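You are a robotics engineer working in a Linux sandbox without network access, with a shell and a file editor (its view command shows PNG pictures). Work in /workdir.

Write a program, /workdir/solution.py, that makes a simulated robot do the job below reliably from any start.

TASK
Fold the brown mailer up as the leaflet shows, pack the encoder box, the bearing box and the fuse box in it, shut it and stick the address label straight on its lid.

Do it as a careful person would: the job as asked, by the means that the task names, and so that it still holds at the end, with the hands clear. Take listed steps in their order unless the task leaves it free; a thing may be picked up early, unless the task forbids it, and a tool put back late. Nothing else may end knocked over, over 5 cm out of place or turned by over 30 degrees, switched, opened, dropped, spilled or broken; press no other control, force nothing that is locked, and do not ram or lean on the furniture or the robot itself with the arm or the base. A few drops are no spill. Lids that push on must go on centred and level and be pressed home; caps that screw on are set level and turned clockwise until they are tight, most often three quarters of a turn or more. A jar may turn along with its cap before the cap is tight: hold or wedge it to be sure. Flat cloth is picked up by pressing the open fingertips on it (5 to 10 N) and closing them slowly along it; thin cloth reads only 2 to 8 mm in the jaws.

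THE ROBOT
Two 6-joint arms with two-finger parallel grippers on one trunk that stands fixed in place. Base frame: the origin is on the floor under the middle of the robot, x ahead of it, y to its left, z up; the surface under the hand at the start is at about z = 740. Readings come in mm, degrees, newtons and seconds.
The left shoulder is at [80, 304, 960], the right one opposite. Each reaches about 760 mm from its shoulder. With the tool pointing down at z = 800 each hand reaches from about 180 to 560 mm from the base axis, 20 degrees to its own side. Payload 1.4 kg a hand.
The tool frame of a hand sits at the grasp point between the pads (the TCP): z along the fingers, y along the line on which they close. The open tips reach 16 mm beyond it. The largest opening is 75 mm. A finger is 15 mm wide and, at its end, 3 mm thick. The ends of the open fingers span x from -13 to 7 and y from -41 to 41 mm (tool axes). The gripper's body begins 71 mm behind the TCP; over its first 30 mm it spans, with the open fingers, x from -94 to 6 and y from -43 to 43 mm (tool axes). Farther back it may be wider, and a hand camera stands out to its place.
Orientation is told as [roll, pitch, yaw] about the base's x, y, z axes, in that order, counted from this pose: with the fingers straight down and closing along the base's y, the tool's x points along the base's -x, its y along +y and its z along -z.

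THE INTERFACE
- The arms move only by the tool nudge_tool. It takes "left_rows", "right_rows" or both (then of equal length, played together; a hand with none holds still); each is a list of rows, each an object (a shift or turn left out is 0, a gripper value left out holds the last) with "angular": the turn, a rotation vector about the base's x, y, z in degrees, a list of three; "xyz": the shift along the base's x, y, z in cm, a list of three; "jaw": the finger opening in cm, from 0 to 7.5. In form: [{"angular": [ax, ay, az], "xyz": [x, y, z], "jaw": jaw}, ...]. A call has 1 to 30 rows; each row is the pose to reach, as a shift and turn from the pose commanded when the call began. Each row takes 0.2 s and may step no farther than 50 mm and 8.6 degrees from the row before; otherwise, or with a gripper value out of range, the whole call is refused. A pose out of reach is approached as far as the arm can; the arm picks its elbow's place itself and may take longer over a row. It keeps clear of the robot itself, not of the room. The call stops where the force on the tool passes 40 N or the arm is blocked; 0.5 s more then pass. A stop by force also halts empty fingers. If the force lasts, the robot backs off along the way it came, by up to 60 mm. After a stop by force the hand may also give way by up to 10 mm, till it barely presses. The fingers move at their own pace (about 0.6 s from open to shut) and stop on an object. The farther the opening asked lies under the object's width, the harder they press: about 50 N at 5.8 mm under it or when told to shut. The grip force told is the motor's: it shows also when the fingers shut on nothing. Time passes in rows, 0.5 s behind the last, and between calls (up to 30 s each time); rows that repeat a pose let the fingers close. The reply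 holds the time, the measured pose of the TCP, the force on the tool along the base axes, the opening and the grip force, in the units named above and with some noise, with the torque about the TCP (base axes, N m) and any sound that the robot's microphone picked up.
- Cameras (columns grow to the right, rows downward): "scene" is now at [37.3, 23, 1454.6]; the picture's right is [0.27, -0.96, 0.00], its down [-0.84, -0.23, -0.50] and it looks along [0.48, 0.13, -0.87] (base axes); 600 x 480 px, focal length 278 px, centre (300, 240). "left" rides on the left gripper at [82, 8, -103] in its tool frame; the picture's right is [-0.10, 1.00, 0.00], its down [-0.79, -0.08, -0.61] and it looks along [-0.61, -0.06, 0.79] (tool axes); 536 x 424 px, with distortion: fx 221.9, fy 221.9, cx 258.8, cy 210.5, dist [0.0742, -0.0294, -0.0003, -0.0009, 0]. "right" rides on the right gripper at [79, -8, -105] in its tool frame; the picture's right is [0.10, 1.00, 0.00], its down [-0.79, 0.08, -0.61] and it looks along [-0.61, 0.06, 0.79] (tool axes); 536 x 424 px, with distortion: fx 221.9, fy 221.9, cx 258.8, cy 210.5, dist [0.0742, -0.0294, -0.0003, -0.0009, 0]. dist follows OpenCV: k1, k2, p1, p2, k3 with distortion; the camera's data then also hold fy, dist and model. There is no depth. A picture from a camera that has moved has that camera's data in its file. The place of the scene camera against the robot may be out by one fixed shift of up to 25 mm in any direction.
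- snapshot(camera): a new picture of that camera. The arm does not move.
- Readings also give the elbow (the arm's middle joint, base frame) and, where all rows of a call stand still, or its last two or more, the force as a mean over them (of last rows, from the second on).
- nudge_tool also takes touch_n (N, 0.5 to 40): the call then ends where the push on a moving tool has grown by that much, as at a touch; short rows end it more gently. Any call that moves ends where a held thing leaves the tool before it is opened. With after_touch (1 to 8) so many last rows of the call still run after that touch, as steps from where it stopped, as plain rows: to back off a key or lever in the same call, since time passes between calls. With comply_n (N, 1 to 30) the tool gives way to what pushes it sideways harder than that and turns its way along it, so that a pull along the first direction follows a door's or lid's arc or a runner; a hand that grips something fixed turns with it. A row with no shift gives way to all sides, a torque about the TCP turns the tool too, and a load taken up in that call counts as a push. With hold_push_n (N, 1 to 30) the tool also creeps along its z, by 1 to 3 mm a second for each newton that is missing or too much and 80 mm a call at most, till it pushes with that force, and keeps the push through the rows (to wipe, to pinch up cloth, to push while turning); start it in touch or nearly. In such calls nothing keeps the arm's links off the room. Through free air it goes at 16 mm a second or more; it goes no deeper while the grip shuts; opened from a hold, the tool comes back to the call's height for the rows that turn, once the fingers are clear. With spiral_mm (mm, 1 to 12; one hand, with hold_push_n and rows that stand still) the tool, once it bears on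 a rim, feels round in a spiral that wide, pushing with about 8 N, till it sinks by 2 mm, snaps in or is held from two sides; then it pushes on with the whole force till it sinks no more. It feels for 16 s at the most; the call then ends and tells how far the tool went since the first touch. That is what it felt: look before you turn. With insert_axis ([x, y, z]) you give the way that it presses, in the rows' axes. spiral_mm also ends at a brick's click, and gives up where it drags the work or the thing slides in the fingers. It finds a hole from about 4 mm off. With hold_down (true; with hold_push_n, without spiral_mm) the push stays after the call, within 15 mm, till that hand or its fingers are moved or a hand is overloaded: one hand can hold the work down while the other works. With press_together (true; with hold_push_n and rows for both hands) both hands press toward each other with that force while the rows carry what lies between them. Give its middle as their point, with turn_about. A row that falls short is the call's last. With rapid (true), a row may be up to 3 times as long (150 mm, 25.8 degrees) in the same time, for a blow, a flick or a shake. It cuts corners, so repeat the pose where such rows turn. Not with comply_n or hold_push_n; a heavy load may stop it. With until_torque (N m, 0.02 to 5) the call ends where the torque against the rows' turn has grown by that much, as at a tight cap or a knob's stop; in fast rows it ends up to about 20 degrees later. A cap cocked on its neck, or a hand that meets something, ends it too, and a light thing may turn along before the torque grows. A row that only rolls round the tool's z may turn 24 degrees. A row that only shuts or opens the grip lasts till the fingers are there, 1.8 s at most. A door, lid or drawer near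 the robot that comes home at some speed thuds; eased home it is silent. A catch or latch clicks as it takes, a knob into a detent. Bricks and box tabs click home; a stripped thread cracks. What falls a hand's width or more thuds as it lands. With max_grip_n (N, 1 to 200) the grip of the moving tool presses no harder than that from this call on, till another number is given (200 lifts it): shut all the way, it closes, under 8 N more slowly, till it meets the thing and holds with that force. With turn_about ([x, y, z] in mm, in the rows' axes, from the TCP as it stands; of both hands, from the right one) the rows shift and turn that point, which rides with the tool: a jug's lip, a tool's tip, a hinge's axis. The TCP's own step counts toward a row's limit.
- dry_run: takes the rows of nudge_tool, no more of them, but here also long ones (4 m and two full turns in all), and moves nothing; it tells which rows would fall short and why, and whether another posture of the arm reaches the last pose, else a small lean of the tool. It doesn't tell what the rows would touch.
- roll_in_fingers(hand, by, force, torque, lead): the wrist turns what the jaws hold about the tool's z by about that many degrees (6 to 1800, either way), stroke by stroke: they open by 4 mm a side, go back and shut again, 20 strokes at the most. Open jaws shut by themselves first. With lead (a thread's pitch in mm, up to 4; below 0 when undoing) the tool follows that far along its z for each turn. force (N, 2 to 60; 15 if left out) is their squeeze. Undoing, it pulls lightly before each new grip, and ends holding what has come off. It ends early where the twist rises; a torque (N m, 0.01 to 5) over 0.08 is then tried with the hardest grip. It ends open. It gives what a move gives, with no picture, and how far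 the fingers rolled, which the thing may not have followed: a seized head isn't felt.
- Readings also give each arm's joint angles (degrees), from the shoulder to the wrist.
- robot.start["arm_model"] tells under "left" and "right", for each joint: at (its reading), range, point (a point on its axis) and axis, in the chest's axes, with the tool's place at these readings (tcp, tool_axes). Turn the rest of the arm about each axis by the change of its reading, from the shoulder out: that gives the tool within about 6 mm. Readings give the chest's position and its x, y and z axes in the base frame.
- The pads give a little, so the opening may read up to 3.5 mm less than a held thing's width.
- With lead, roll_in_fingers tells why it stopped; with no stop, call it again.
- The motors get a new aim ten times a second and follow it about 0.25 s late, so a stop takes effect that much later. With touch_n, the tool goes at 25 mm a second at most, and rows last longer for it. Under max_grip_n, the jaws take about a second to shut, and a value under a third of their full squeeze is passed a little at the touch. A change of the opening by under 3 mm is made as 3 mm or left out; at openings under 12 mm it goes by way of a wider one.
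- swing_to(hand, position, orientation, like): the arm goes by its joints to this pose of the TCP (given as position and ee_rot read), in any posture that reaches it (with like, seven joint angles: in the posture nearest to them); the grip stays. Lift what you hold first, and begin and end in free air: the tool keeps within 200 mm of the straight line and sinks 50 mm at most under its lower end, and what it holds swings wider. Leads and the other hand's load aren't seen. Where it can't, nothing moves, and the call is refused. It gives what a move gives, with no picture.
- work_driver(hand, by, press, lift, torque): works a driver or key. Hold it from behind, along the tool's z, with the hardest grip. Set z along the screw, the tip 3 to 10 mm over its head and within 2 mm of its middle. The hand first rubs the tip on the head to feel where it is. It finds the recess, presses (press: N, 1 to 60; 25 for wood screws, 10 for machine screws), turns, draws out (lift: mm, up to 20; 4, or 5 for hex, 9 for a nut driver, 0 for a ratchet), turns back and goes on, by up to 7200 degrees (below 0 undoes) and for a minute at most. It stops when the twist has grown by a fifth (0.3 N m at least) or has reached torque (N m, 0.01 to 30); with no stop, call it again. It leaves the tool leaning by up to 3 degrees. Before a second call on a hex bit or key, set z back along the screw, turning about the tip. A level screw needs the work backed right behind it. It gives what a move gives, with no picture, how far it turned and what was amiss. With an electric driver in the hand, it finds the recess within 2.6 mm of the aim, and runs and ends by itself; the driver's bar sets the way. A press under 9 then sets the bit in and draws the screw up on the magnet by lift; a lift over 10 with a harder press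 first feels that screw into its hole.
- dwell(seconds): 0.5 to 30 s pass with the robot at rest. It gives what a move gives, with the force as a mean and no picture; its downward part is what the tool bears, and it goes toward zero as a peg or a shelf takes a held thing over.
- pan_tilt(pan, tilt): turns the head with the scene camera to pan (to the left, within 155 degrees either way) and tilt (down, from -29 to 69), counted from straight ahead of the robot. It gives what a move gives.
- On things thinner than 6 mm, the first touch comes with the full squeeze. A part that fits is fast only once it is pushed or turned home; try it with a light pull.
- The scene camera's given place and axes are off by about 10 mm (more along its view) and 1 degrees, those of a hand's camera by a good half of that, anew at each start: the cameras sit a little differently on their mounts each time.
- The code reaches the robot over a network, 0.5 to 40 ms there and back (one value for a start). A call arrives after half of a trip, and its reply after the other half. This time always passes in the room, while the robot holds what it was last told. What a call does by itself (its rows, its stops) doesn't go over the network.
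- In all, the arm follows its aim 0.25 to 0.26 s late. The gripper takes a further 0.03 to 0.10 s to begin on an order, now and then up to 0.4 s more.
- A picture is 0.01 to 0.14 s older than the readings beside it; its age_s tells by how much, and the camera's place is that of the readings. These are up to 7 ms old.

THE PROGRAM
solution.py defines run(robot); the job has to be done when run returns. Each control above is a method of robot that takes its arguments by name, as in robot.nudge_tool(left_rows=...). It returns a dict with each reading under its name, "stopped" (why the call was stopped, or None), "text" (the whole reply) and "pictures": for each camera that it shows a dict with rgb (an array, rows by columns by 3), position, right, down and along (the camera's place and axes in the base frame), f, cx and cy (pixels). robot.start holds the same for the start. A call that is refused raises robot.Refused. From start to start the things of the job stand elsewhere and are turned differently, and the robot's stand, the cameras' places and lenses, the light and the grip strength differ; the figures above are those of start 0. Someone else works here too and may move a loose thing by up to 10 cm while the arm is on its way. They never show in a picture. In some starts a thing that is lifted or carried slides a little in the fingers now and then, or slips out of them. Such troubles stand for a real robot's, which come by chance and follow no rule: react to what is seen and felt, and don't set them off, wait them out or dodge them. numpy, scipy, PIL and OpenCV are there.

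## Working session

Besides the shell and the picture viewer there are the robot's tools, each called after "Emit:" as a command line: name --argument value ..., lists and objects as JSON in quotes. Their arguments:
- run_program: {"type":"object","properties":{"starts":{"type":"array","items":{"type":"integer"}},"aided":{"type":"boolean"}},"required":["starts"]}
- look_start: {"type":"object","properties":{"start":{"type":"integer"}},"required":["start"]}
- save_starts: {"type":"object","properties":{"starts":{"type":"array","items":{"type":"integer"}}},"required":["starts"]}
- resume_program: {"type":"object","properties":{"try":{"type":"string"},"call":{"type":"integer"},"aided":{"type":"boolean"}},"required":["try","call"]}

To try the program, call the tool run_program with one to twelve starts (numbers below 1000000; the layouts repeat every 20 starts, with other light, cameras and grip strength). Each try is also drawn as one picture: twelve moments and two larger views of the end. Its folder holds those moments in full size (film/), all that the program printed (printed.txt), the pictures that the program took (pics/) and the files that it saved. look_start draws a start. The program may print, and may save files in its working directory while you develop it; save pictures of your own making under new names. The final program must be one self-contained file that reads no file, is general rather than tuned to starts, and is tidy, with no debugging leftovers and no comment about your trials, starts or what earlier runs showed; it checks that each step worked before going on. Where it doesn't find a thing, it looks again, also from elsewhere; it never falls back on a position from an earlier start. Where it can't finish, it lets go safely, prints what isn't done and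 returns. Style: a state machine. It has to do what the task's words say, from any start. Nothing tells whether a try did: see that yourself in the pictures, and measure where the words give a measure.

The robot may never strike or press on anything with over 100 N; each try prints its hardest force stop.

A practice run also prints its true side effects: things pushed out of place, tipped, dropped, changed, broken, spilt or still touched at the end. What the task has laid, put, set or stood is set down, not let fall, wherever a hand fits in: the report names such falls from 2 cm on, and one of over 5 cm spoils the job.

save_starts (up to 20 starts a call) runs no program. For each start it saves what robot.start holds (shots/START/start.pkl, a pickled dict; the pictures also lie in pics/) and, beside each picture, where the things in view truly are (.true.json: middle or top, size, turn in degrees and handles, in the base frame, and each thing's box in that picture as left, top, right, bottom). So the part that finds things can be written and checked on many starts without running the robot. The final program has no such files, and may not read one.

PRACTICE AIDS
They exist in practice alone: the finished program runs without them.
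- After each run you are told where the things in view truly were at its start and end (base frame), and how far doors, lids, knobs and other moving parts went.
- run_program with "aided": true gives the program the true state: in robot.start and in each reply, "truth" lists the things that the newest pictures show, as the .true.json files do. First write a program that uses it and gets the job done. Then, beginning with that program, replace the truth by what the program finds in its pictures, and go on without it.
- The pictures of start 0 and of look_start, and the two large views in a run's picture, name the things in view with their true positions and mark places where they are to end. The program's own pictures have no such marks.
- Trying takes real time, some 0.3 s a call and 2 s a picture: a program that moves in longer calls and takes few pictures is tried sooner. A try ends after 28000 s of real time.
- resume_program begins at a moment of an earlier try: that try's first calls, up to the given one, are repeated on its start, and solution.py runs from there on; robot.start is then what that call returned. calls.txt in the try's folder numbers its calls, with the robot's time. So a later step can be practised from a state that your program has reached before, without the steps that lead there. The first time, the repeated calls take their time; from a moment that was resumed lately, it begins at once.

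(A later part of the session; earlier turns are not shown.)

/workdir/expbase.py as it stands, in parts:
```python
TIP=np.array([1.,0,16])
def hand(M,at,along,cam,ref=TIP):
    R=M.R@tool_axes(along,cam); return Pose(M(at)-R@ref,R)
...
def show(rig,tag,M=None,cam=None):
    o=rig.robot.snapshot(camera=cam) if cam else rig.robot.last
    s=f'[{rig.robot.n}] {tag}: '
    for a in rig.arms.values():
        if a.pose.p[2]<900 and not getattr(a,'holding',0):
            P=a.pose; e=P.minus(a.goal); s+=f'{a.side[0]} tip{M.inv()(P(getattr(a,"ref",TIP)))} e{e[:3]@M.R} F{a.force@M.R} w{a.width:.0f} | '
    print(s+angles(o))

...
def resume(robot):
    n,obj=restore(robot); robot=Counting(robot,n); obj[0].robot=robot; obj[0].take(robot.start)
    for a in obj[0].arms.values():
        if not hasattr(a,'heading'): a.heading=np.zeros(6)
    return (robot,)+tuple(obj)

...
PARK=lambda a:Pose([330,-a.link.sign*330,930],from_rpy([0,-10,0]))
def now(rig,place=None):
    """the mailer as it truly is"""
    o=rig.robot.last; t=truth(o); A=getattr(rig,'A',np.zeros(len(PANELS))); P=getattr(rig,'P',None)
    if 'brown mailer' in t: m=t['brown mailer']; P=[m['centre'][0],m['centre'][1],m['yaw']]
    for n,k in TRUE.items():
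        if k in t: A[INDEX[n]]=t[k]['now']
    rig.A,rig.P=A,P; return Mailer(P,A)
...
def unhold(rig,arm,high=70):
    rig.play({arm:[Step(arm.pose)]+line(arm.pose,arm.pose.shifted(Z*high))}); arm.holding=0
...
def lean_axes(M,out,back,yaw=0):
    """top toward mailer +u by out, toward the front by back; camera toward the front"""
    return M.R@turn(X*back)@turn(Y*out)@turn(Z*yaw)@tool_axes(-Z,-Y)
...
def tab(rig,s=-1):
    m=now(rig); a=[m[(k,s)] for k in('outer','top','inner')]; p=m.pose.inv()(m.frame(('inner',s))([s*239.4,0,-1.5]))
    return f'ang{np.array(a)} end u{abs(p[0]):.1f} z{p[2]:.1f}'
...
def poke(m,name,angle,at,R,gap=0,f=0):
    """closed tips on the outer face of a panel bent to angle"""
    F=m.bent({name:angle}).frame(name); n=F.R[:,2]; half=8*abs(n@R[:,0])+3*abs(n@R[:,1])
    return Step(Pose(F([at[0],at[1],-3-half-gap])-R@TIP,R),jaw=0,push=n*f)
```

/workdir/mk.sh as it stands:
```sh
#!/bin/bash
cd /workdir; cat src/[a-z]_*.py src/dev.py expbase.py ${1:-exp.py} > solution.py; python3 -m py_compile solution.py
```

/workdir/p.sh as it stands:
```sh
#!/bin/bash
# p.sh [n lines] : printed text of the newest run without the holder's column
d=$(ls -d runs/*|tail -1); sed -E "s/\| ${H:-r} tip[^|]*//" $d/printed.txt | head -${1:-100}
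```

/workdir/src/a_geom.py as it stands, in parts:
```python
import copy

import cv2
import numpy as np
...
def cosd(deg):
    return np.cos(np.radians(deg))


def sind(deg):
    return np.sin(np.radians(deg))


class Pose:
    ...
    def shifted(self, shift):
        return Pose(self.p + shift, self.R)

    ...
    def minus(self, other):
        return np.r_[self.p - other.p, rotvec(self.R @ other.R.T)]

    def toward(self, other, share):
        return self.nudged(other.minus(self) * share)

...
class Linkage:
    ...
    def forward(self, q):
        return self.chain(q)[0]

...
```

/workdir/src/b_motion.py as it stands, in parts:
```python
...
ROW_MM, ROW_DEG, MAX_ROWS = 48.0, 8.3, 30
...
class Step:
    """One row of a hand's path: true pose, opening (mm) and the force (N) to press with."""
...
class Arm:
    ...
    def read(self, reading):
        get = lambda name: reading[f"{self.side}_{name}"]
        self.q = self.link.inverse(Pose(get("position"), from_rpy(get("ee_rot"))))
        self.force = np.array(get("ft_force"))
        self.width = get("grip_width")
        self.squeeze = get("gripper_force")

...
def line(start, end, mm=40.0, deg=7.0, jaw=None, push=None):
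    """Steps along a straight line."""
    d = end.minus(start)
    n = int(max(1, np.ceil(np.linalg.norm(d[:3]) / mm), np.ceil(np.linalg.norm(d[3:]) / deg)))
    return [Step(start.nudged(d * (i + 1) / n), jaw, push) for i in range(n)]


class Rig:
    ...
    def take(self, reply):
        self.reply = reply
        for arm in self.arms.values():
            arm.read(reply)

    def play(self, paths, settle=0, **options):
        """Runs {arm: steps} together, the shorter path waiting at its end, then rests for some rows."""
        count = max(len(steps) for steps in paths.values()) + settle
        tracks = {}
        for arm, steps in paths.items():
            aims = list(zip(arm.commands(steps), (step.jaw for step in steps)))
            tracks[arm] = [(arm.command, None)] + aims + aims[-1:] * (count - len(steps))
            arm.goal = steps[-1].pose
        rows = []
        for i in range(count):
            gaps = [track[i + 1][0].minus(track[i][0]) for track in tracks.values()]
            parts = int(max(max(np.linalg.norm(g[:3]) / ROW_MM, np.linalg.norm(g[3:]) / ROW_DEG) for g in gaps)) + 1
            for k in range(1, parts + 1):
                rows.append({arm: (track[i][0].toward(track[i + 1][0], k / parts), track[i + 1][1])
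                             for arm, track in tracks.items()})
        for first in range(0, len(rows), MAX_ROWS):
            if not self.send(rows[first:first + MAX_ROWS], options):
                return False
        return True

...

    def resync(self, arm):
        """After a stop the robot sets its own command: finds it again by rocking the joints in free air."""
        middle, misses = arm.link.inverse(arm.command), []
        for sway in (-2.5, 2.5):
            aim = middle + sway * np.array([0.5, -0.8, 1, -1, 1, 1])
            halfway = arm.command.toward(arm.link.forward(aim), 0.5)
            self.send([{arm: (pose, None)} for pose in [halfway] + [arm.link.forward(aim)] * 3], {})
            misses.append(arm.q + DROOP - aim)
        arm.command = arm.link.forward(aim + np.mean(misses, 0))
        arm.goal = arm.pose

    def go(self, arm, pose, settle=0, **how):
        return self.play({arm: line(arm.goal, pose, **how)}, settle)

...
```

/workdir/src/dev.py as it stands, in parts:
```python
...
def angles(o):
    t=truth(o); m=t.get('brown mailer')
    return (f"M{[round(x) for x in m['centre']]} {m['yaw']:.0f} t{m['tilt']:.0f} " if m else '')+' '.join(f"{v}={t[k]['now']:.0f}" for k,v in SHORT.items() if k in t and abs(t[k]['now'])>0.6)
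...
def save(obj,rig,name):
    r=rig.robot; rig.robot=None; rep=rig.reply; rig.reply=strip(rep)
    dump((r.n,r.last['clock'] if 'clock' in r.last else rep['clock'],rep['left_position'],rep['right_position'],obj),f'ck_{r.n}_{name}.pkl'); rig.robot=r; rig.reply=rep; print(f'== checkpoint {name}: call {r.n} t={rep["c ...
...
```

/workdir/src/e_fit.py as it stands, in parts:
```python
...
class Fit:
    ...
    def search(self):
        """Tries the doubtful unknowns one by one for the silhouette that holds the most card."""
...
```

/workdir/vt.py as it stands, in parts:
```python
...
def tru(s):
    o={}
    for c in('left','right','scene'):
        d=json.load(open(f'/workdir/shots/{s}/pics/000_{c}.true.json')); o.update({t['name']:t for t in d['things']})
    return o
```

```bash
cd /workdir && cat > exp.py <<'EOF'
def main(robot):
    robot,rig,*M=resume(robot); L,R=rig.left,rig.right; rig.soft=0
    m=now(rig); M=m.pose; L.ref=TIP; print(angles(robot.start))
    Rr=lean_axes(M,-20,12)
    P=lambda a,gap=0,f=0:poke(m,('wall',-1),a,(-55,-46.5-64),Rr,gap,f)
    S=P(42,10).pose; A=S.shifted(M.R@[0,-20,15])
    rig.play({L:line(L.goal,A.shifted(Z*60),jaw=0)+line(A.shifted(Z*60),A)+line(A,S,mm=15)},settle=1); show(rig,'behind',M)
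    for a0,a1,f in((42,65,2),(65,80,3),(80,88,4),(88,94,6),(94,98,7)):
        rig.play({L:[P(a,0,f) for a in np.linspace(a0,a1,4)[1:]]},settle=1); show(rig,f'F{a1} '+tab(rig),M)
    rig.play({L:[P(a) for a in (88,80,70,60,50)]},settle=1); show(rig,'off',M)
    rig.go(L,L.goal.shifted(Z*80+Y*100)); show(rig,'off',M,'scene')
    save((rig,M),rig,'front')
EOF
./mk.sh; ls start0/pics; ls v | head -30
```

```text
000_left.json
000_left.png
000_right.json
000_right.png
000_scene.json
000_scene.png
a.png
b.png
mosaic.png
sc0.png
sc12.png
sc18.png
sc6.png
```

Emit:
resume_program --try "083_start4" --call 160 --aided true

```text
start 4: the program ran to its end; ended at 293 s after 9 calls; force stops 0; side effects: parcel is still touched; picture: runs/085_start4/film.png
truly, at the start (base frame, mm): brown mailer middle [381.0, 39.0, 741.0], turned -94.0 degrees; encoder box middle [578.0, 373.0, 748.0], turned 28.0 degrees; brown mailer inside top [385.0, 39.0, 743.0], turned -94.0 degrees; bearing box middle [576.0, 457.0, 748.0], turned 180.0 degrees; fuse box middle [517.0, 258.0, 748.0], turned -120.0 degrees; address label middle [377.0, -287.0, 815.0], turned -67.0 degrees; label feeder middle [420.0, -268.0, 777.0], turned -67.0 degrees; brown mailer right inner wall middle [368.0, -165.0, 741.0], turned to -0.0 degrees (shut 90.0, open 0.0); brown mailer right wall top middle [371.0, -126.0, 741.0], turned to -0.0 degrees (shut 90.0, open 0.0); brown mailer right outer wall middle [373.0, -86.0, 741.0], turned to -0.0 degrees (shut 90.0, open 0.0); brown mailer right front ear middle [293.0, -61.0, 741.0], turned to -0.0 degrees (shut 90.0, open 0.0); brown mailer right back ear middle [456.0, -71.0, 741.0], turned to 0.0 degrees (shut 90.0, open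 0.0); brown mailer left inner wall middle [394.0, 242.0, 741.0], turned to -0.0 degrees (shut 90.0, open 0.0); brown mailer right lid wing middle [537.0, -74.0, 741.0], turned to 0.0 degrees (shut 90.0, open 0.0)
truly, at the end (base frame, mm): brown mailer middle [430.0, 84.0, 741.0], turned -96.0 degrees; encoder box middle [578.0, 373.0, 748.0], turned 28.0 degrees; brown mailer inside top [434.0, 83.0, 743.0], turned -96.0 degrees; bearing box middle [576.0, 457.0, 748.0], turned 180.0 degrees; fuse box middle [327.0, 523.0, 748.0], turned -155.0 degrees; brown mailer right front ear middle [349.0, -14.0, 766.0], turned to 0.1 degrees (shut 90.0, open 0.0); brown mailer right outer wall middle [418.0, -41.0, 742.0], turned to 0.1 degrees (shut 90.0, open 0.0); brown mailer front wall middle [359.0, 91.0, 767.0], turned to 45.2 degrees (shut 90.0, open 0.0); brown mailer right wall top middle [414.0, -80.0, 742.0], turned to 0.0 degrees (shut 90.0, open 0.0); brown mailer right back ear middle [490.0, -28.0, 766.0], turned to 0.1 degrees (shut 90.0, open 0.0); brown mailer right inner wall middle [410.0, -119.0, 742.0], turned to -0.0 degrees (shut 90.0, open 0.0); brown mailer back wall middle [502.0, 76.0, 768.0], turned to 45.5 degrees (shut 90.0, open 0.0); brown mailer left front ear middle [383.0, 175.0, 781.0], turned to 87.4 degrees (shut 90.0, open 0.0); brown mailer left wall top middle [439.0, 171.0, 815.0], turned to 83.1 degrees (shut 90.0, open 0.0); brown mailer left inner wall middle [439.0, 166.0, 780.0], turned to 96.3 degrees (shut 90.0, open 0.0); brown mailer left outer wall middle [439.0, 173.0, 778.0], turned to 87.5 degrees (shut 90.0, open 0.0)
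truly, parts that move: brown mailer right inner wall turns from 90 (shut) to 0 (open) degrees: -0 at the start, -0.1 to -0 on the way, -0 at the end; brown mailer right wall top turns from 90 (shut) to 0 (open) degrees: -0 at the start, -0 to -0 on the way, 0 at the end; brown mailer right outer wall turns from 90 (shut) to 0 (open) degrees: -0 at the start, -0 to 0.2 on the way, 0.1 at the end; brown mailer right front ear turns from 90 (shut) to 0 (open) degrees: -0 at the start, -0 to 0.1 on the way, 0.1 at the end; brown mailer right back ear turns from 90 (shut) to 0 (open) degrees: 0 at the start, 0 to 0.1 on the way, 0.1 at the end; brown mailer left inner wall turns from 90 (shut) to 0 (open) degrees: -0 at the start, -0 to 96.3 on the way, 96.3 at the end; brown mailer right lid wing turns from 90 (shut) to 0 (open) degrees: 0 at the start, -0.9 to 0 on the way, -0.9 at the end; brown mailer left wall top turns from 90 (shut) to 0 (open) degrees: 83.1 at the start, 83.1 to 83.1 on the way, 83.1 at the end
restored /workdir/runs/083_start4/ck_160_closed.pkl 0.1
M[416, 90, 741] -86 t0 F=42 Lo=87 Lt=83 Li=96 Lfe=87 Lbe=87
[161] behind: l tip[ -61.1 -117.1   25.2] e[ -5.8 -10.1  -2.2] F[-2.2 -6.3  4.2] w0 | M[419, 88, 742] -88 t0 F=39 B=46 Lo=87 Lt=83 Li=96 Lfe=87 Rw=-1
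[162] F65 ang[87.5 83.1 96.3] end u80.7 z1.4: l tip[-52.8 -67.3  57. ] e[ 2.1 14.   4.3] F[ 0.6 -0.5 -3. ] w0 | M[430, 83, 741] -96 t0 F=45 B=46 Lo=88 Lt=83 Li=96 Lfe=87 Lbe=87
[163] F80 ang[87.5 83.1 96.3] end u80.7 z1.4: l tip[-51.5 -44.   67.3] e[ 3.3 21.7  7.2] F[-0.5 -5.  -0.2] w0 | M[430, 83, 741] -96 t0 F=45 B=46 Lo=88 Lt=83 Li=96 Lfe=87 Lbe=87
[164] F88 ang[87.5 83.1 96.3] end u80.7 z1.4: l tip[-50.9 -28.6  71.1] e[ 3.8 28.1  8.5] F[-0.2 -4.   0.2] w0 | M[430, 83, 741] -96 t0 F=45 B=46 Lo=88 Lt=83 Li=96 Lfe=87 Lbe=87
[165] F94 ang[87.5 83.1 96.3] end u80.7 z1.4: l tip[-51.1 -13.7  75.9] e[ 3.5 35.8 12.3] F[-0.8 -4.6  0.5] w0 | M[430, 83, 741] -96 t0 F=45 B=46 Lo=88 Lt=83 Li=96 Lfe=87 Lbe=87
[166] F98 ang[87.5 83.1 96.3] end u80.7 z1.4: l tip[-47.8  -4.4  78.6] e[ 6.8 40.1 14.7] F[-1.5 -3.7  0.5] w0 | M[430, 84, 741] -96 t0 F=45 B=46 Lo=88 Lt=83 Li=96 Lfe=87 Lbe=87
[167] off: l tip[-54.7 -95.6  41.9] e[ 0.2 -1.   0.1] F[-0.7  3.5 -1.7] w0 | M[430, 84, 741] -96 t0 F=45 B=46 Lo=88 Lt=83 Li=96 Lfe=87 Rw=-1
[169] off: l tip[-155.5  -80.8  122.5] e[-0.6  6.4  0.8] F[ 0.9 -0.3 -3.2] w0 | M[430, 84, 741] -96 t0 F=45 B=46 Lo=88 Lt=83 Li=96 Lfe=87
== checkpoint front: call 169 t=292.5
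```

```bash
cd /workdir && cat > exp.py <<'EOF'
def main(robot):
    robot,rig,*M=resume(robot); L,R=rig.left,rig.right; rig.soft=0
    unhold(rig,R,100); rig.go(R,PARK(R))
    for e in (-1,1):
        m=now(rig); M=m.pose; L.ref=TIP; F=m[('wall',e)]
        z=25; u=-35
        v0=e*(46.5+ 73*cosd(F)+8-37)
        H=lambda v,z,t=0:hand(M,[u,v,z],[0,e*sind(t),-cosd(t)],-X)
        A=H(v0,95)
        rig.play({L:line(L.goal,A,jaw=74)+line(A,H(v0,35),mm=20)},settle=1); show(rig,'over',M)
        keys=[(v0,35,74),(e*56,30,50),(e*50,25,30),(e*47,22,14),(e*46.5,22,0)]
        for k0,k1 in zip(keys,keys[1:]):
            rig.play({L:[Step(H(*(np.array(k0)+(np.array(k1)-k0)*x)[:2]),jaw=k0[2]+(k1[2]-k0[2])*x) for x in (.25,.5,.75,1)]},settle=2,max_grip_n=200); show(rig,f'pinch{k1} '+tab(rig),M)
        rig.play({L:[Step(H(e*46.5,20),push=-Z*5)]*2},settle=1); show(rig,'down',M)
        rig.play({L:[Step(H(e*46.5,20,t),push=-Z*5) for t in (3,6,9)]},settle=1); show(rig,'tilt',M)
        rig.play({L:[Step(H(e*46.5,22,0))]*2+[Step(H(e*46.5,22,0),jaw=j) for j in (12,25,40)]},settle=1); show(rig,'open',M)
        rig.play({L:[Step(H(e*55,30),jaw=70)]*2+line(H(e*55,30),H(e*55,110),mm=20)},settle=1); show(rig,'off',M,'left')
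    rig.go(L,PARK(L)); show(rig,'off',M,'scene')
    save((rig,M),rig,'front')
EOF
./mk.sh
```

```text
(no output)
```

Emit:
resume_program --try "083_start4" --call 160 --aided true

```text
start 4: the program ran to its end; ended at 294 s after 6 calls; force stops 0; side effects: parcel front is still touched; picture: runs/086_start4/film.png
truly, at the start (base frame, mm): brown mailer middle [381.0, 39.0, 741.0], turned -94.0 degrees; encoder box middle [578.0, 373.0, 748.0], turned 28.0 degrees; brown mailer inside top [385.0, 39.0, 743.0], turned -94.0 degrees; bearing box middle [576.0, 457.0, 748.0], turned 180.0 degrees; fuse box middle [517.0, 258.0, 748.0], turned -120.0 degrees; address label middle [377.0, -287.0, 815.0], turned -67.0 degrees; label feeder middle [420.0, -268.0, 777.0], turned -67.0 degrees; brown mailer right inner wall middle [368.0, -165.0, 741.0], turned to -0.0 degrees (shut 90.0, open 0.0); brown mailer right wall top middle [371.0, -126.0, 741.0], turned to -0.0 degrees (shut 90.0, open 0.0); brown mailer right outer wall middle [373.0, -86.0, 741.0], turned to -0.0 degrees (shut 90.0, open 0.0); brown mailer right front ear middle [293.0, -61.0, 741.0], turned to -0.0 degrees (shut 90.0, open 0.0); brown mailer right back ear middle [456.0, -71.0, 741.0], turned to 0.0 degrees (shut 90.0, open 0.0); brown mailer left inner wall middle [394.0, 242.0, 741.0], turned to -0.0 degrees (shut 90.0, open 0.0); brown mailer right lid wing middle [537.0, -74.0, 741.0], turned to 0.0 degrees (shut 90.0, open 0.0)
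truly, at the end (base frame, mm): brown mailer middle [432.0, 88.0, 744.0], turned -85.0 degrees; encoder box middle [578.0, 373.0, 748.0], turned 28.0 degrees; brown mailer inside top [436.0, 88.0, 746.0], turned -85.0 degrees; bearing box middle [576.0, 457.0, 748.0], turned 180.0 degrees; address label middle [377.0, -287.0, 815.0], turned -67.0 degrees; brown mailer front wall middle [375.0, 83.0, 782.0], turned to 69.7 degrees (shut 90.0, open 0.0); brown mailer left front ear middle [388.0, 170.0, 787.0], turned to 89.1 degrees (shut 90.0, open 0.0); brown mailer left inner wall middle [428.0, 170.0, 783.0], turned to 96.0 degrees (shut 90.0, open 0.0); brown mailer left outer wall middle [427.0, 177.0, 781.0], turned to 89.3 degrees (shut 90.0, open 0.0); brown mailer left wall top middle [430.0, 174.0, 818.0], turned to 83.4 degrees (shut 90.0, open 0.0); brown mailer left back ear middle [484.0, 178.0, 780.0], turned to 88.9 degrees (shut 90.0, open 0.0); brown mailer back wall middle [505.0, 94.0, 766.0], turned to 45.6 degrees (shut 90.0, open 0.0); brown mailer right front ear middle [384.0, -21.0, 781.0], turned to 0.1 degrees (shut 90.0, open 0.0); brown mailer right outer wall middle [442.0, -37.0, 745.0], turned to 0.1 degrees (shut 90.0, open 0.0); brown mailer right back ear middle [512.0, -11.0, 765.0], turned to 0.1 degrees (shut 90.0, open 0.0); brown mailer lid middle [566.0, 99.0, 820.0], turned to -0.8 degrees (shut 90.0, open 0.0)
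truly, parts that move: brown mailer right inner wall turns from 90 (shut) to 0 (open) degrees: -0 at the start, -0.1 to -0 on the way, -0.1 at the end; brown mailer right wall top turns from 90 (shut) to 0 (open) degrees: -0 at the start, -0 to -0 on the way, 0 at the end; brown mailer right outer wall turns from 90 (shut) to 0 (open) degrees: -0 at the start, -0 to 0.2 on the way, 0.1 at the end; brown mailer right front ear turns from 90 (shut) to 0 (open) degrees: -0 at the start, -0 to 0.1 on the way, 0.1 at the end; brown mailer right back ear turns from 90 (shut) to 0 (open) degrees: 0 at the start, 0 to 0.1 on the way, 0.1 at the end; brown mailer left inner wall turns from 90 (shut) to 0 (open) degrees: -0 at the start, -0 to 96.3 on the way, 96 at the end; brown mailer right lid wing turns from 90 (shut) to 0 (open) degrees: 0 at the start, -0.9 to 0 on the way, -0.9 at the end; brown mailer left wall top turns from 90 (shut) to 0 (open) degrees: 83.1 at the start, 83.1 to 83.4 on the way, 83.4 at the end
restored /workdir/runs/083_start4/ck_160_closed.pkl 0.1
[163] over: l tip[-37.  -71.7  33.6] e[-1.8 -0.1 -1.4] F[0.2 0.7 1.4] w74 | M[416, 90, 741] -86 t0 F=42 B=46 Lo=87 Lt=83 Li=96 Lfe=87 Lbe=87
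[164] pinch(-56, 30, 50) ang[87.4 83.1 96.3] end u80.7 z1.4: l tip[-36.8 -57.9  29.6] e[-1.7 -1.9 -0.4] F[-2.8 -4.5  0.4] w50 | M[427, 90, 747] -86 t7 F=42 B=46 Lo=87 Lt=83 Li=96 Lfe=87 Lbe=87
[165] pinch(-50, 25, 30) ang[88.  83.1 96.3] end u80.7 z1.3: l tip[-34.3 -49.6  27.7] e[0.7 0.3 2.7] F[-1.9 -4.8  1.8] w29 | M[436, 90, 748] -85 t8 F=50 B=46 Lo=88 Lt=83 Li=96 Lfe=88 Lbe=88
call cut short: stopped in row 6 (left hand): the held thing left the tool; the commanded pose is now the measured one []
aborted
```

```bash
cd /workdir && python3 - <<'EOF'
s=open('src/b_motion.py').read()
old=s[s.index("        for first in range(0, len(rows), MAX_ROWS):"):s.index("    def resync(self, arm):")]
new='''        while rows:
            done = self.send(rows[:MAX_ROWS], options)
            if not done:
                return False
            rows = self.bridge(rows[done:])
        return True

    def bridge(self, rows):
        """The rows, led in from where the hands are commanded now."""
        if not rows:
            return rows
        gaps = [pose.minus(arm.command) for arm, (pose, _) in rows[0].items()]
        parts = int(max(max(np.linalg.norm(g[:3]) / ROW_MM, np.linalg.norm(g[3:]) / ROW_DEG) for g in gaps)) + 1
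        return [{arm: (arm.command.toward(pose, k / parts), None) for arm, (pose, _) in rows[0].items()}
                for k in range(1, parts)] + rows

    def send(self, rows, options):
        """One call; returns how many rows are done, or 0 if it was stopped by anything but a giving grip."""
        arguments = dict(options)
        for arm in rows[0]:
            sent = arguments[f"{arm.side}_rows"] = []
            for row in rows:
                pose, jaw = row[arm]
                d = pose.minus(arm.command)
                sent.append({"xyz": (d[:3] / 10).tolist(), "angular": d[3:].tolist()})
                if jaw is not None:
                    sent[-1]["jaw"] = jaw / 10
                    arm.jaw = jaw
        self.take(self.robot.nudge_tool(**arguments))
        stop = self.reply["stopped"] or ""
        whole = not stop and "short" not in self.reply["text"]
        gave = re.search(r"row (\\d+).*left the tool", stop)
        for arm in rows[0]:
            arm.command = rows[-1][arm][0] if whole else arm.link.forward(arm.q)
            if not whole and not gave:
                arm.goal = arm.pose
        if not whole:
            print("call cut short:", self.reply["stopped"], [t for t in self.reply["text"].split("\\n") if "short" in t])
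        return len(rows) if whole else max(int(gave.group(1)) - 1, 1) if gave else 0

'''
s=s.replace(old,new); open('src/b_motion.py','w').write(s)
s=open('src/a_geom.py').read().replace("import copy\n","import copy\nimport re\n"); open('src/a_geom.py','w').write(s)
EOF
./mk.sh
```

```text
(no output)
```

Emit:
resume_program --try "083_start4" --call 160 --aided true

```text
start 4: the program ran to its end; ended at 323 s after 25 calls; force stops 0; side effects: none; picture: runs/087_start4/film.png
truly, at the start (base frame, mm): brown mailer middle [381.0, 39.0, 741.0], turned -94.0 degrees; encoder box middle [578.0, 373.0, 748.0], turned 28.0 degrees; brown mailer inside top [385.0, 39.0, 743.0], turned -94.0 degrees; bearing box middle [576.0, 457.0, 748.0], turned 180.0 degrees; fuse box middle [517.0, 258.0, 748.0], turned -120.0 degrees; address label middle [377.0, -287.0, 815.0], turned -67.0 degrees; label feeder middle [420.0, -268.0, 777.0], turned -67.0 degrees; brown mailer right inner wall middle [368.0, -165.0, 741.0], turned to -0.0 degrees (shut 90.0, open 0.0); brown mailer right wall top middle [371.0, -126.0, 741.0], turned to -0.0 degrees (shut 90.0, open 0.0); brown mailer right outer wall middle [373.0, -86.0, 741.0], turned to -0.0 degrees (shut 90.0, open 0.0); brown mailer right front ear middle [293.0, -61.0, 741.0], turned to -0.0 degrees (shut 90.0, open 0.0); brown mailer right back ear middle [456.0, -71.0, 741.0], turned to 0.0 degrees (shut 90.0, open 0.0); brown mailer left inner wall middle [394.0, 242.0, 741.0], turned to -0.0 degrees (shut 90.0, open 0.0); brown mailer right lid wing middle [537.0, -74.0, 741.0], turned to 0.0 degrees (shut 90.0, open 0.0)
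truly, at the end (base frame, mm): brown mailer middle [396.0, 88.0, 774.0], turned -90.0 degrees; encoder box middle [578.0, 373.0, 748.0], turned 28.0 degrees; brown mailer inside top [400.0, 88.0, 772.0], turned -90.0 degrees; bearing box middle [576.0, 457.0, 748.0], turned 180.0 degrees; fuse box middle [327.0, 523.0, 748.0], turned -155.0 degrees; address label middle [377.0, -287.0, 815.0], turned -67.0 degrees; brown mailer left front ear middle [401.0, 173.0, 817.0], turned to 89.4 degrees (shut 90.0, open 0.0); brown mailer left wall top middle [447.0, 174.0, 827.0], turned to 84.1 degrees (shut 90.0, open 0.0); brown mailer left outer wall middle [422.0, 177.0, 800.0], turned to 89.6 degrees (shut 90.0, open 0.0); brown mailer left inner wall middle [422.0, 170.0, 801.0], turned to 95.3 degrees (shut 90.0, open 0.0); label feeder middle [420.0, -268.0, 777.0], turned -67.0 degrees; brown mailer left back ear middle [464.0, 173.0, 762.0], turned to 89.1 degrees (shut 90.0, open 0.0); brown mailer front wall middle [387.0, 88.0, 832.0], turned to 89.5 degrees (shut 90.0, open 0.0); brown mailer right inner wall middle [397.0, -116.0, 775.0], turned to -0.1 degrees (shut 90.0, open 0.0); brown mailer right wall top middle [396.0, -77.0, 774.0], turned to -0.0 degrees (shut 90.0, open 0.0); brown mailer right front ear middle [387.0, -17.0, 832.0], turned to 0.1 degrees (shut 90.0, open 0.0)
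truly, parts that move: brown mailer right inner wall turns from 90 (shut) to 0 (open) degrees: -0 at the start, -0.1 to -0 on the way, -0.1 at the end; brown mailer right wall top turns from 90 (shut) to 0 (open) degrees: -0 at the start, -0 to -0 on the way, -0 at the end; brown mailer right outer wall turns from 90 (shut) to 0 (open) degrees: -0 at the start, -0 to 0.8 on the way, 0.2 at the end; brown mailer right front ear turns from 90 (shut) to 0 (open) degrees: -0 at the start, -0 to 0.1 on the way, 0.1 at the end; brown mailer right back ear turns from 90 (shut) to 0 (open) degrees: 0 at the start, 0 to 0.1 on the way, 0.1 at the end; brown mailer left inner wall turns from 90 (shut) to 0 (open) degrees: -0 at the start, -0 to 96.3 on the way, 95.3 at the end; brown mailer right lid wing turns from 90 (shut) to 0 (open) degrees: 0 at the start, -0.9 to 0.5 on the way, 0.5 at the end; brown mailer left wall top turns from 90 (shut) to 0 (open) degrees: 83.1 at the start, 83.1 to 84.1 on the way, 84.1 at the end
) ang[89.6 83.5 95.9] end u80.6 z1.0: l tip[-32.4 -23.6  32.4] e[ 2.7 21.5 10.3] F[2.1 5.1 4.6] w2 | M[442, 90, 742] -86 t0 F=85 B=45 Lid=-1 Lo=90 Lt=84 Li=96 Lfe=89 Lbe=89
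[169] down: l tip[-31.9 -23.2  33.3] e[ 3.2 22.  13.2] F[ 3.4  5.1 13.3] w2 | M[442, 90, 742] -86 t0 F=85 B=45 Lid=-1 Lo=90 Lt=84 Li=96 Lfe=89 Lbe=89
[170] tilt: l tip[-32.3 -20.8  33.3] e[ 2.9 23.9 13.5] F[-2.2 -4.2  9.8] w2 | M[442, 90, 741] -86 t0 F=91 B=45 Lid=-1 Lo=90 Lt=84 Li=95 Lfe=89 Lbe=89
[171] open: l tip[-35.3 -40.6  29.8] e[-0.3  5.6  7.8] F[0.8 0.8 0.7] w40 | M[424, 92, 741] -86 t0 F=90 B=45 Lid=-1 Lo=90 Lt=84 Li=95 Lfe=89 Lbe=89
[173] off: l tip[-38.  -55.4 110.5] e[-2.9 -0.3  0.5] F[-0.3 -0.3 -2.5] w70 | M[424, 92, 741] -86 t0 F=90 B=45 Lid=-1 Lo=90 Lt=84 Li=95 Lfe=89 Lbe=89
[174] over: l tip[-38.   69.9  32.9] e[-2.9  1.  -2.1] F[-0.1  0.4  1.5] w74 | M[431, 92, 766] -86 t32 F=90 B=44 Lid=-2 T=18 Lo=90 Lt=84 Li=95 Lfe=89 Lbe=89 Rw=-1
[175] pinch(56, 30, 50) ang[89.6 84.1 95.4] end u80.7 z1.0: l tip[-36.8  57.8  28.7] e[-1.8  1.8 -1.3] F[ 4.2  7.1 -0.9] w50 | M[424, 91, 770] -86 t37 F=90 B=44 Lid=-1 Lo=90 Lt=84 Li=95 Lfe=89 Lbe=89 Rw=-1
[176] pinch(50, 25, 30) ang[89.6 84.1 95.4] end u80.7 z1.0: l tip[-38.3  52.1  22.9] e[-3.3  2.  -2.1] F[ 3.5  7.5 -1.7] w30 | M[424, 91, 770] -86 t38 F=90 B=44 Lid=-1 Lo=90 Lt=84 Li=95 Lfe=89 Lbe=89 Rw=-1
[177] pinch(47, 22, 14) ang[89.6 84.1 95.3] end u80.6 z1.0: l tip[-36.7  49.2  20.1] e[-1.7  2.1 -1.9] F[ 3.8  7.2 -2.4] w14 | M[422, 91, 770] -86 t37 F=90 B=44 Lid=-1 Lo=90 Lt=84 Li=95 Lfe=89 Lbe=89 Rw=-1
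[178] pinch(46.5, 22, 0) ang[89.6 84.1 95.3] end u80.6 z1.0: l tip[-36.8  47.6  20.9] e[-1.8  1.1 -1.2] F[ 0.6  1.  -0.8] w0 | M[422, 91, 770] -86 t37 F=90 B=44 Lid=-1 Lo=90 Lt=84 Li=95 Lfe=89 Lbe=89 Rw=-1
[179] down: l tip[-31.8  49.3  19.1] e[ 2.9  2.7 -0.9] F[0.3 1.5 2.1] w0 | M[422, 91, 770] -86 t37 F=90 B=44 Lid=-1 Lo=90 Lt=84 Li=95 Lfe=89 Lbe=89 Rw=-1
[180] tilt: l tip[-37.4  33.9   0.5] e[ -2.5 -11.8 -19.4] F[ 3.   5.9 -2.4] w0 | M[413, 91, 766] -89 t32 F=90 B=44 Lid=-1 Lo=90 Lt=84 Li=95 Lfe=89 Lbe=89 Ro=1 Rw=-1
[181] open: l tip[-37.4  47.2  22.6] e[-2.3  0.7  0.6] F[-1.  -2.8  0. ] w40 | M[400, 89, 774] -91 t44 F=90 B=44 Lid=-1 T=18 Lo=90 Lt=84 Li=95 Lfe=89 Lbe=89
[183] off: l tip[-36.4  53.9 110.1] e[-1.3 -1.1  0.1] F[-0.2  0.6 -2.1] w70 | M[396, 88, 774] -90 t44 F=90 B=44 Lid=-1 T=18 Lo=90 Lt=84 Li=95 Lfe=89 Lbe=89
[185] off: M[396, 88, 774] -90 t44 F=90 Lo=90 Lt=84 Li=95 Lfe=89 Lbe=89
== checkpoint front: call 185 t=322.6
```

```bash
cd /workdir && H=x ./p.sh 12; python3 vt.py . 0 999 3 .9
```

```text
restored /workdir/runs/083_start4/ck_160_closed.pkl 0.1
[163] over: l tip[-37.  -71.7  33.6] e[-1.8 -0.1 -1.4] F[0.2 0.7 1.4] w74 | M[416, 90, 741] -86 t0 F=42 B=46 Lo=87 Lt=83 Li=96 Lfe=87 Lbe=87
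[164] pinch(-56, 30, 50) ang[87.4 83.1 96.3] end u80.7 z1.4: l tip[-37.1 -57.6  29.5] e[-2.  -1.6 -0.5] F[-2.8 -4.6  0.5] w50 | M[433, 91, 743] -87 t2 F=42 B=46 Lo=87 Lt=83 Li=96 Lfe=87 Lbe=87
[165] pinch(-50, 25, 30) ang[87.4 83.1 96.3] end u80.7 z1.4: l tip[-35.9 -50.8  24.3] e[-0.8 -0.8 -0.7] F[-2.1 -4.3  0.1] w30 | M[450, 91, 742] -89 t0 F=42 B=46 Lo=87 Lt=83 Li=96 Lfe=87 Lbe=87
call cut short: stopped in row 6 (left hand): the held thing left the tool; the commanded pose is now the measured one []
[167] pinch(-47, 22, 14) ang[89.2 83.4 96. ] end u80.6 z1.1: l tip[-32.9 -31.1  30.6] e[ 2.2 15.1  8.5] F[1.6 0.7 2.3] w14 | M[450, 93, 741] -84 t0 F=68 B=45 Lid=-1 Lo=89 Lt=83 Li=96 Lfe=89 Lbe=89
[168] pinch(-46.5, 22, 0) ang[89.6 83.5 95.9] end u80.6 z1.0: l tip[-32.4 -23.6  32.4] e[ 2.7 21.5 10.3] F[2.1 5.1 4.6] w2 | M[442, 90, 742] -86 t0 F=85 B=45 Lid=-1 Lo=90 Lt=84 Li=96 Lfe=89 Lbe=89
[169] down: l tip[-31.9 -23.2  33.3] e[ 3.2 22.  13.2] F[ 3.4  5.1 13.3] w2 | M[442, 90, 742] -86 t0 F=85 B=45 Lid=-1 Lo=90 Lt=84 Li=96 Lfe=89 Lbe=89
[170] tilt: l tip[-32.3 -20.8  33.3] e[ 2.9 23.9 13.5] F[-2.2 -4.2  9.8] w2 | M[442, 90, 741] -86 t0 F=91 B=45 Lid=-1 Lo=90 Lt=84 Li=95 Lfe=89 Lbe=89
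[171] open: l tip[-35.3 -40.6  29.8] e[-0.3  5.6  7.8] F[0.8 0.8 0.7] w40 | M[424, 92, 741] -86 t0 F=90 B=45 Lid=-1 Lo=90 Lt=84 Li=95 Lfe=89 Lbe=89
[173] off: l tip[-38.  -55.4 110.5] e[-2.9 -0.3  0.5] F[-0.3 -0.3 -2.5] w70 | M[424, 92, 741] -86 t0 F=90 B=45 Lid=-1 Lo=90 Lt=84 Li=95 Lfe=89 Lbe=89
[174] over: l tip[-38.   69.9  32.9] e[-2.9  1.  -2.1] F[-0.1  0.4  1.5] w74 | M[431, 92, 766] -86 t32 F=90 B=44 Lid=-2 T=18 Lo=90 Lt=84 Li=95 Lfe=89 Lbe=89 Rw=-1
3
```

View /workdir/v/a.png

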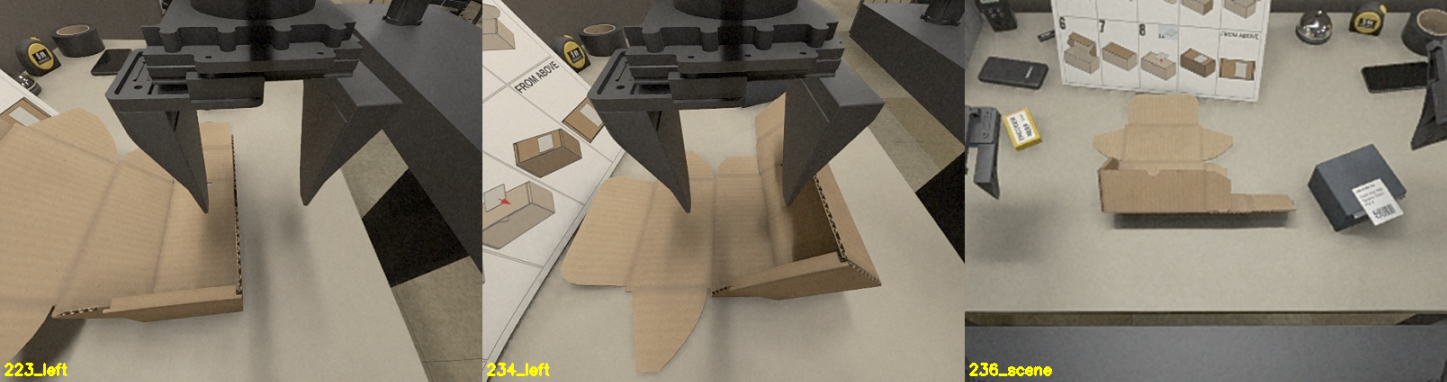

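```bash
cd /workdir && cat lay.py | head -30; python3 - <<'EOF'
from vt import *
for s in range(20):
    t=tru(s); f=lambda n:(f"({t[n]['centre'][0]:4.0f},{t[n]['centre'][1]:4.0f},{t[n]['yaw']:4.0f})" if n in t else ' '*16)
    print(f'{s:2d} M',f('brown mailer'),'feeder',f('label feeder'),'E',f('encoder box'),'B',f('bearing box'),'F',f('fuse box'))
print([k for k in t if 'mailer' not in k])
EOF
```

```text
from vt import *
S=.36
ims=[]
for s in range(20):
    t=tru(s); gx,gy=np.meshgrid(np.arange(950,50,-1/S),np.arange(750,-750,-1/S),indexing='ij'); P=np.stack([gx,gy,gx*0+740],-1)
    im=np.zeros(gx.shape+(3,),'u1')
    for c in ('scene',):
        v=lv(f'shots/{s}/pics/000_{c}'); im=gam(sample(v.rgb,v.project(P),0))
    im=np.ascontiguousarray(im); px=lambda p:np.round(np.c_[(750-p[:,1])*S,(950-p[:,0])*S]).astype(np.int32)
    for n,col in (('encoder box',(255,255,0)),('bearing box',(0,90,255)),('fuse box',(255,0,0)),('label feeder',(0,255,0)),('address label',(255,0,255))):
        if n in t:
            o=t[n]; w,d=np.array(o['size'][:2])/2; cv2.polylines(im,[px(flat_pose(*o['centre'],o['yaw'])([[w,d,0],[-w,d,0],[-w,-d,0],[w,-d,0]]))],True,col,1)
    o=t['brown mailer']; M=flat_pose(*o['centre'],o['yaw'])
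    for p in PANELS: cv2.polylines(im,[px(M(np.c_[p.outline,p.outline[:,0]*0]))],True,(255,255,255),1)
    cv2.drawMarker(im,tuple(px(np.array([[380,0]]))[0].tolist()),(0,255,255),0,10)
    cv2.putText(im,str(s),(4,20),0,.7,(255,255,0),2); ims.append(im)
sheet(ims[:12],3,'v/a.png'); sheet(ims[12:],3,'v/b.png')
 0 M ( 333, 198,-127) feeder                  E ( 566, 359, -72) B ( 263, 408, 150) F ( 409, 492, -36)
 1 M ( 427, -65, 126) feeder ( 456,-422, -85) E ( 253, 381, 120) B ( 396, 306, 122) F ( 193, 179,  61)
 2 M ( 479,-148, -97) feeder                  E ( 666, 289,-157) B ( 454, 398, 180) F ( 482, 261,-129)
 3 M ( 342, -99, -97) feeder                  E ( 274, 132, -60) B ( 374, 250,-123) F ( 269, 295,-156)
 4 M ( 381,  39, -94) feeder ( 420,-268, -67) E ( 578, 373,  28) B ( 576, 457, 180) F ( 517, 258,-120)
 5 M ( 372, -97, -54) feeder                  E ( 285, 295, -30) B ( 401, 200,-115) F ( 505, 299, 177)
 6 M ( 438, -82, 167) feeder                  E ( 616, 113,-177) B ( 374, 143,-168) F ( 271, 299,  92)
 7 M ( 384, -92,-105) feeder                  E ( 537, 432,  60) B ( 373, 190,-135) F ( 573, 194,-161)
 8 M ( 494,   6, 116) feeder ( 452,-307, -86) E ( 477, 416,  19) B ( 465, 257,  20) F ( 589, 306, 149)
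 9 M ( 297, 105, -91) feeder                  E ( 259, 439,-134) B ( 445, 417,   8) F ( 493, 330, 146)
10 M ( 554, -13,  86) feeder                  E ( 501, 313,  49) B ( 361, 230,  39) F ( 665, 416,-168)
11 M ( 411, -59, 147) feeder                  E ( 429, 241,-105) B ( 534, 372,-104) F ( 617, 143,  40)
12 M ( 374, 130, -83) feeder                  E ( 611, 399,  62) B ( 361, 525, 134) F ( 603, 305,  -9)
13 M ( 312,  77, -59) feeder                  E ( 260, 490,  56) B ( 429, 453, -19) F ( 505, 344,  80)
14 M ( 236,  -8, -89) feeder                  E ( 221, 291, 124) B ( 405, 459, 178) F ( 351, 372,   5)
15 M ( 269, -53, -81) feeder                  E ( 358, 211,  65) B ( 231, 300, -40) F ( 502, 292,  30)
16 M ( 424,-104, 179) feeder                  E ( 401, 241, 130) B ( 367, 131,  64) F ( 461, 330,   0)
17 M ( 419,-168, -50) feeder                  E ( 573, 164,-149) B ( 416, 235, 124) F ( 643, 354, 152)
18 M ( 464,  -8, -32) feeder ( 470,-320, -67) E ( 299, 261, 104) B ( 569, 388, 168) F ( 472, 344, -89)
19 M ( 451,   8, -73) feeder ( 585,-286, -93) E ( 472, 424, -57) B ( 528, 270, 175) F ( 567, 354,  97)
['encoder box', 'bearing box', 'fuse box', 'address label', 'label feeder']
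```

```bash
cd /workdir && python3 - <<'EOF'
from vt import *
for s in range(20):
    t=tru(s); f=lambda n:(f"({t[n]['centre'][0]:4.0f},{t[n]['centre'][1]:4.0f},{t[n]['yaw']:4.0f})" if n in t else ' '*16)
    print(f'{s:2d}',f('address label'),end=' | ' if s%4<3 else '\n')
EOF
python3 lay.py
```

```text
 0 ( 480,-233, -52) |  1 ( 410,-426, -85) |  2 ( 633,-437, -56) |  3 ( 376,-446,-115)
 4 ( 377,-287, -67) |  5 ( 378,-456, -86) |  6 ( 411,-498,-108) |  7 ( 585,-320,-125)
 8 ( 405,-310, -86) |  9 ( 352,-218,-124) | 10 ( 354,-393, -95) | 11 ( 439,-431, -53)
12 ( 492,-137, -90) | 13 ( 379,-223,-104) | 14 ( 464,-269, -56) | 15 ( 318,-391,-121)
16 ( 489,-390,-117) | 17 ( 446,-454, -69) | 18 ( 427,-339, -67) | 19 ( 538,-283, -93)
```

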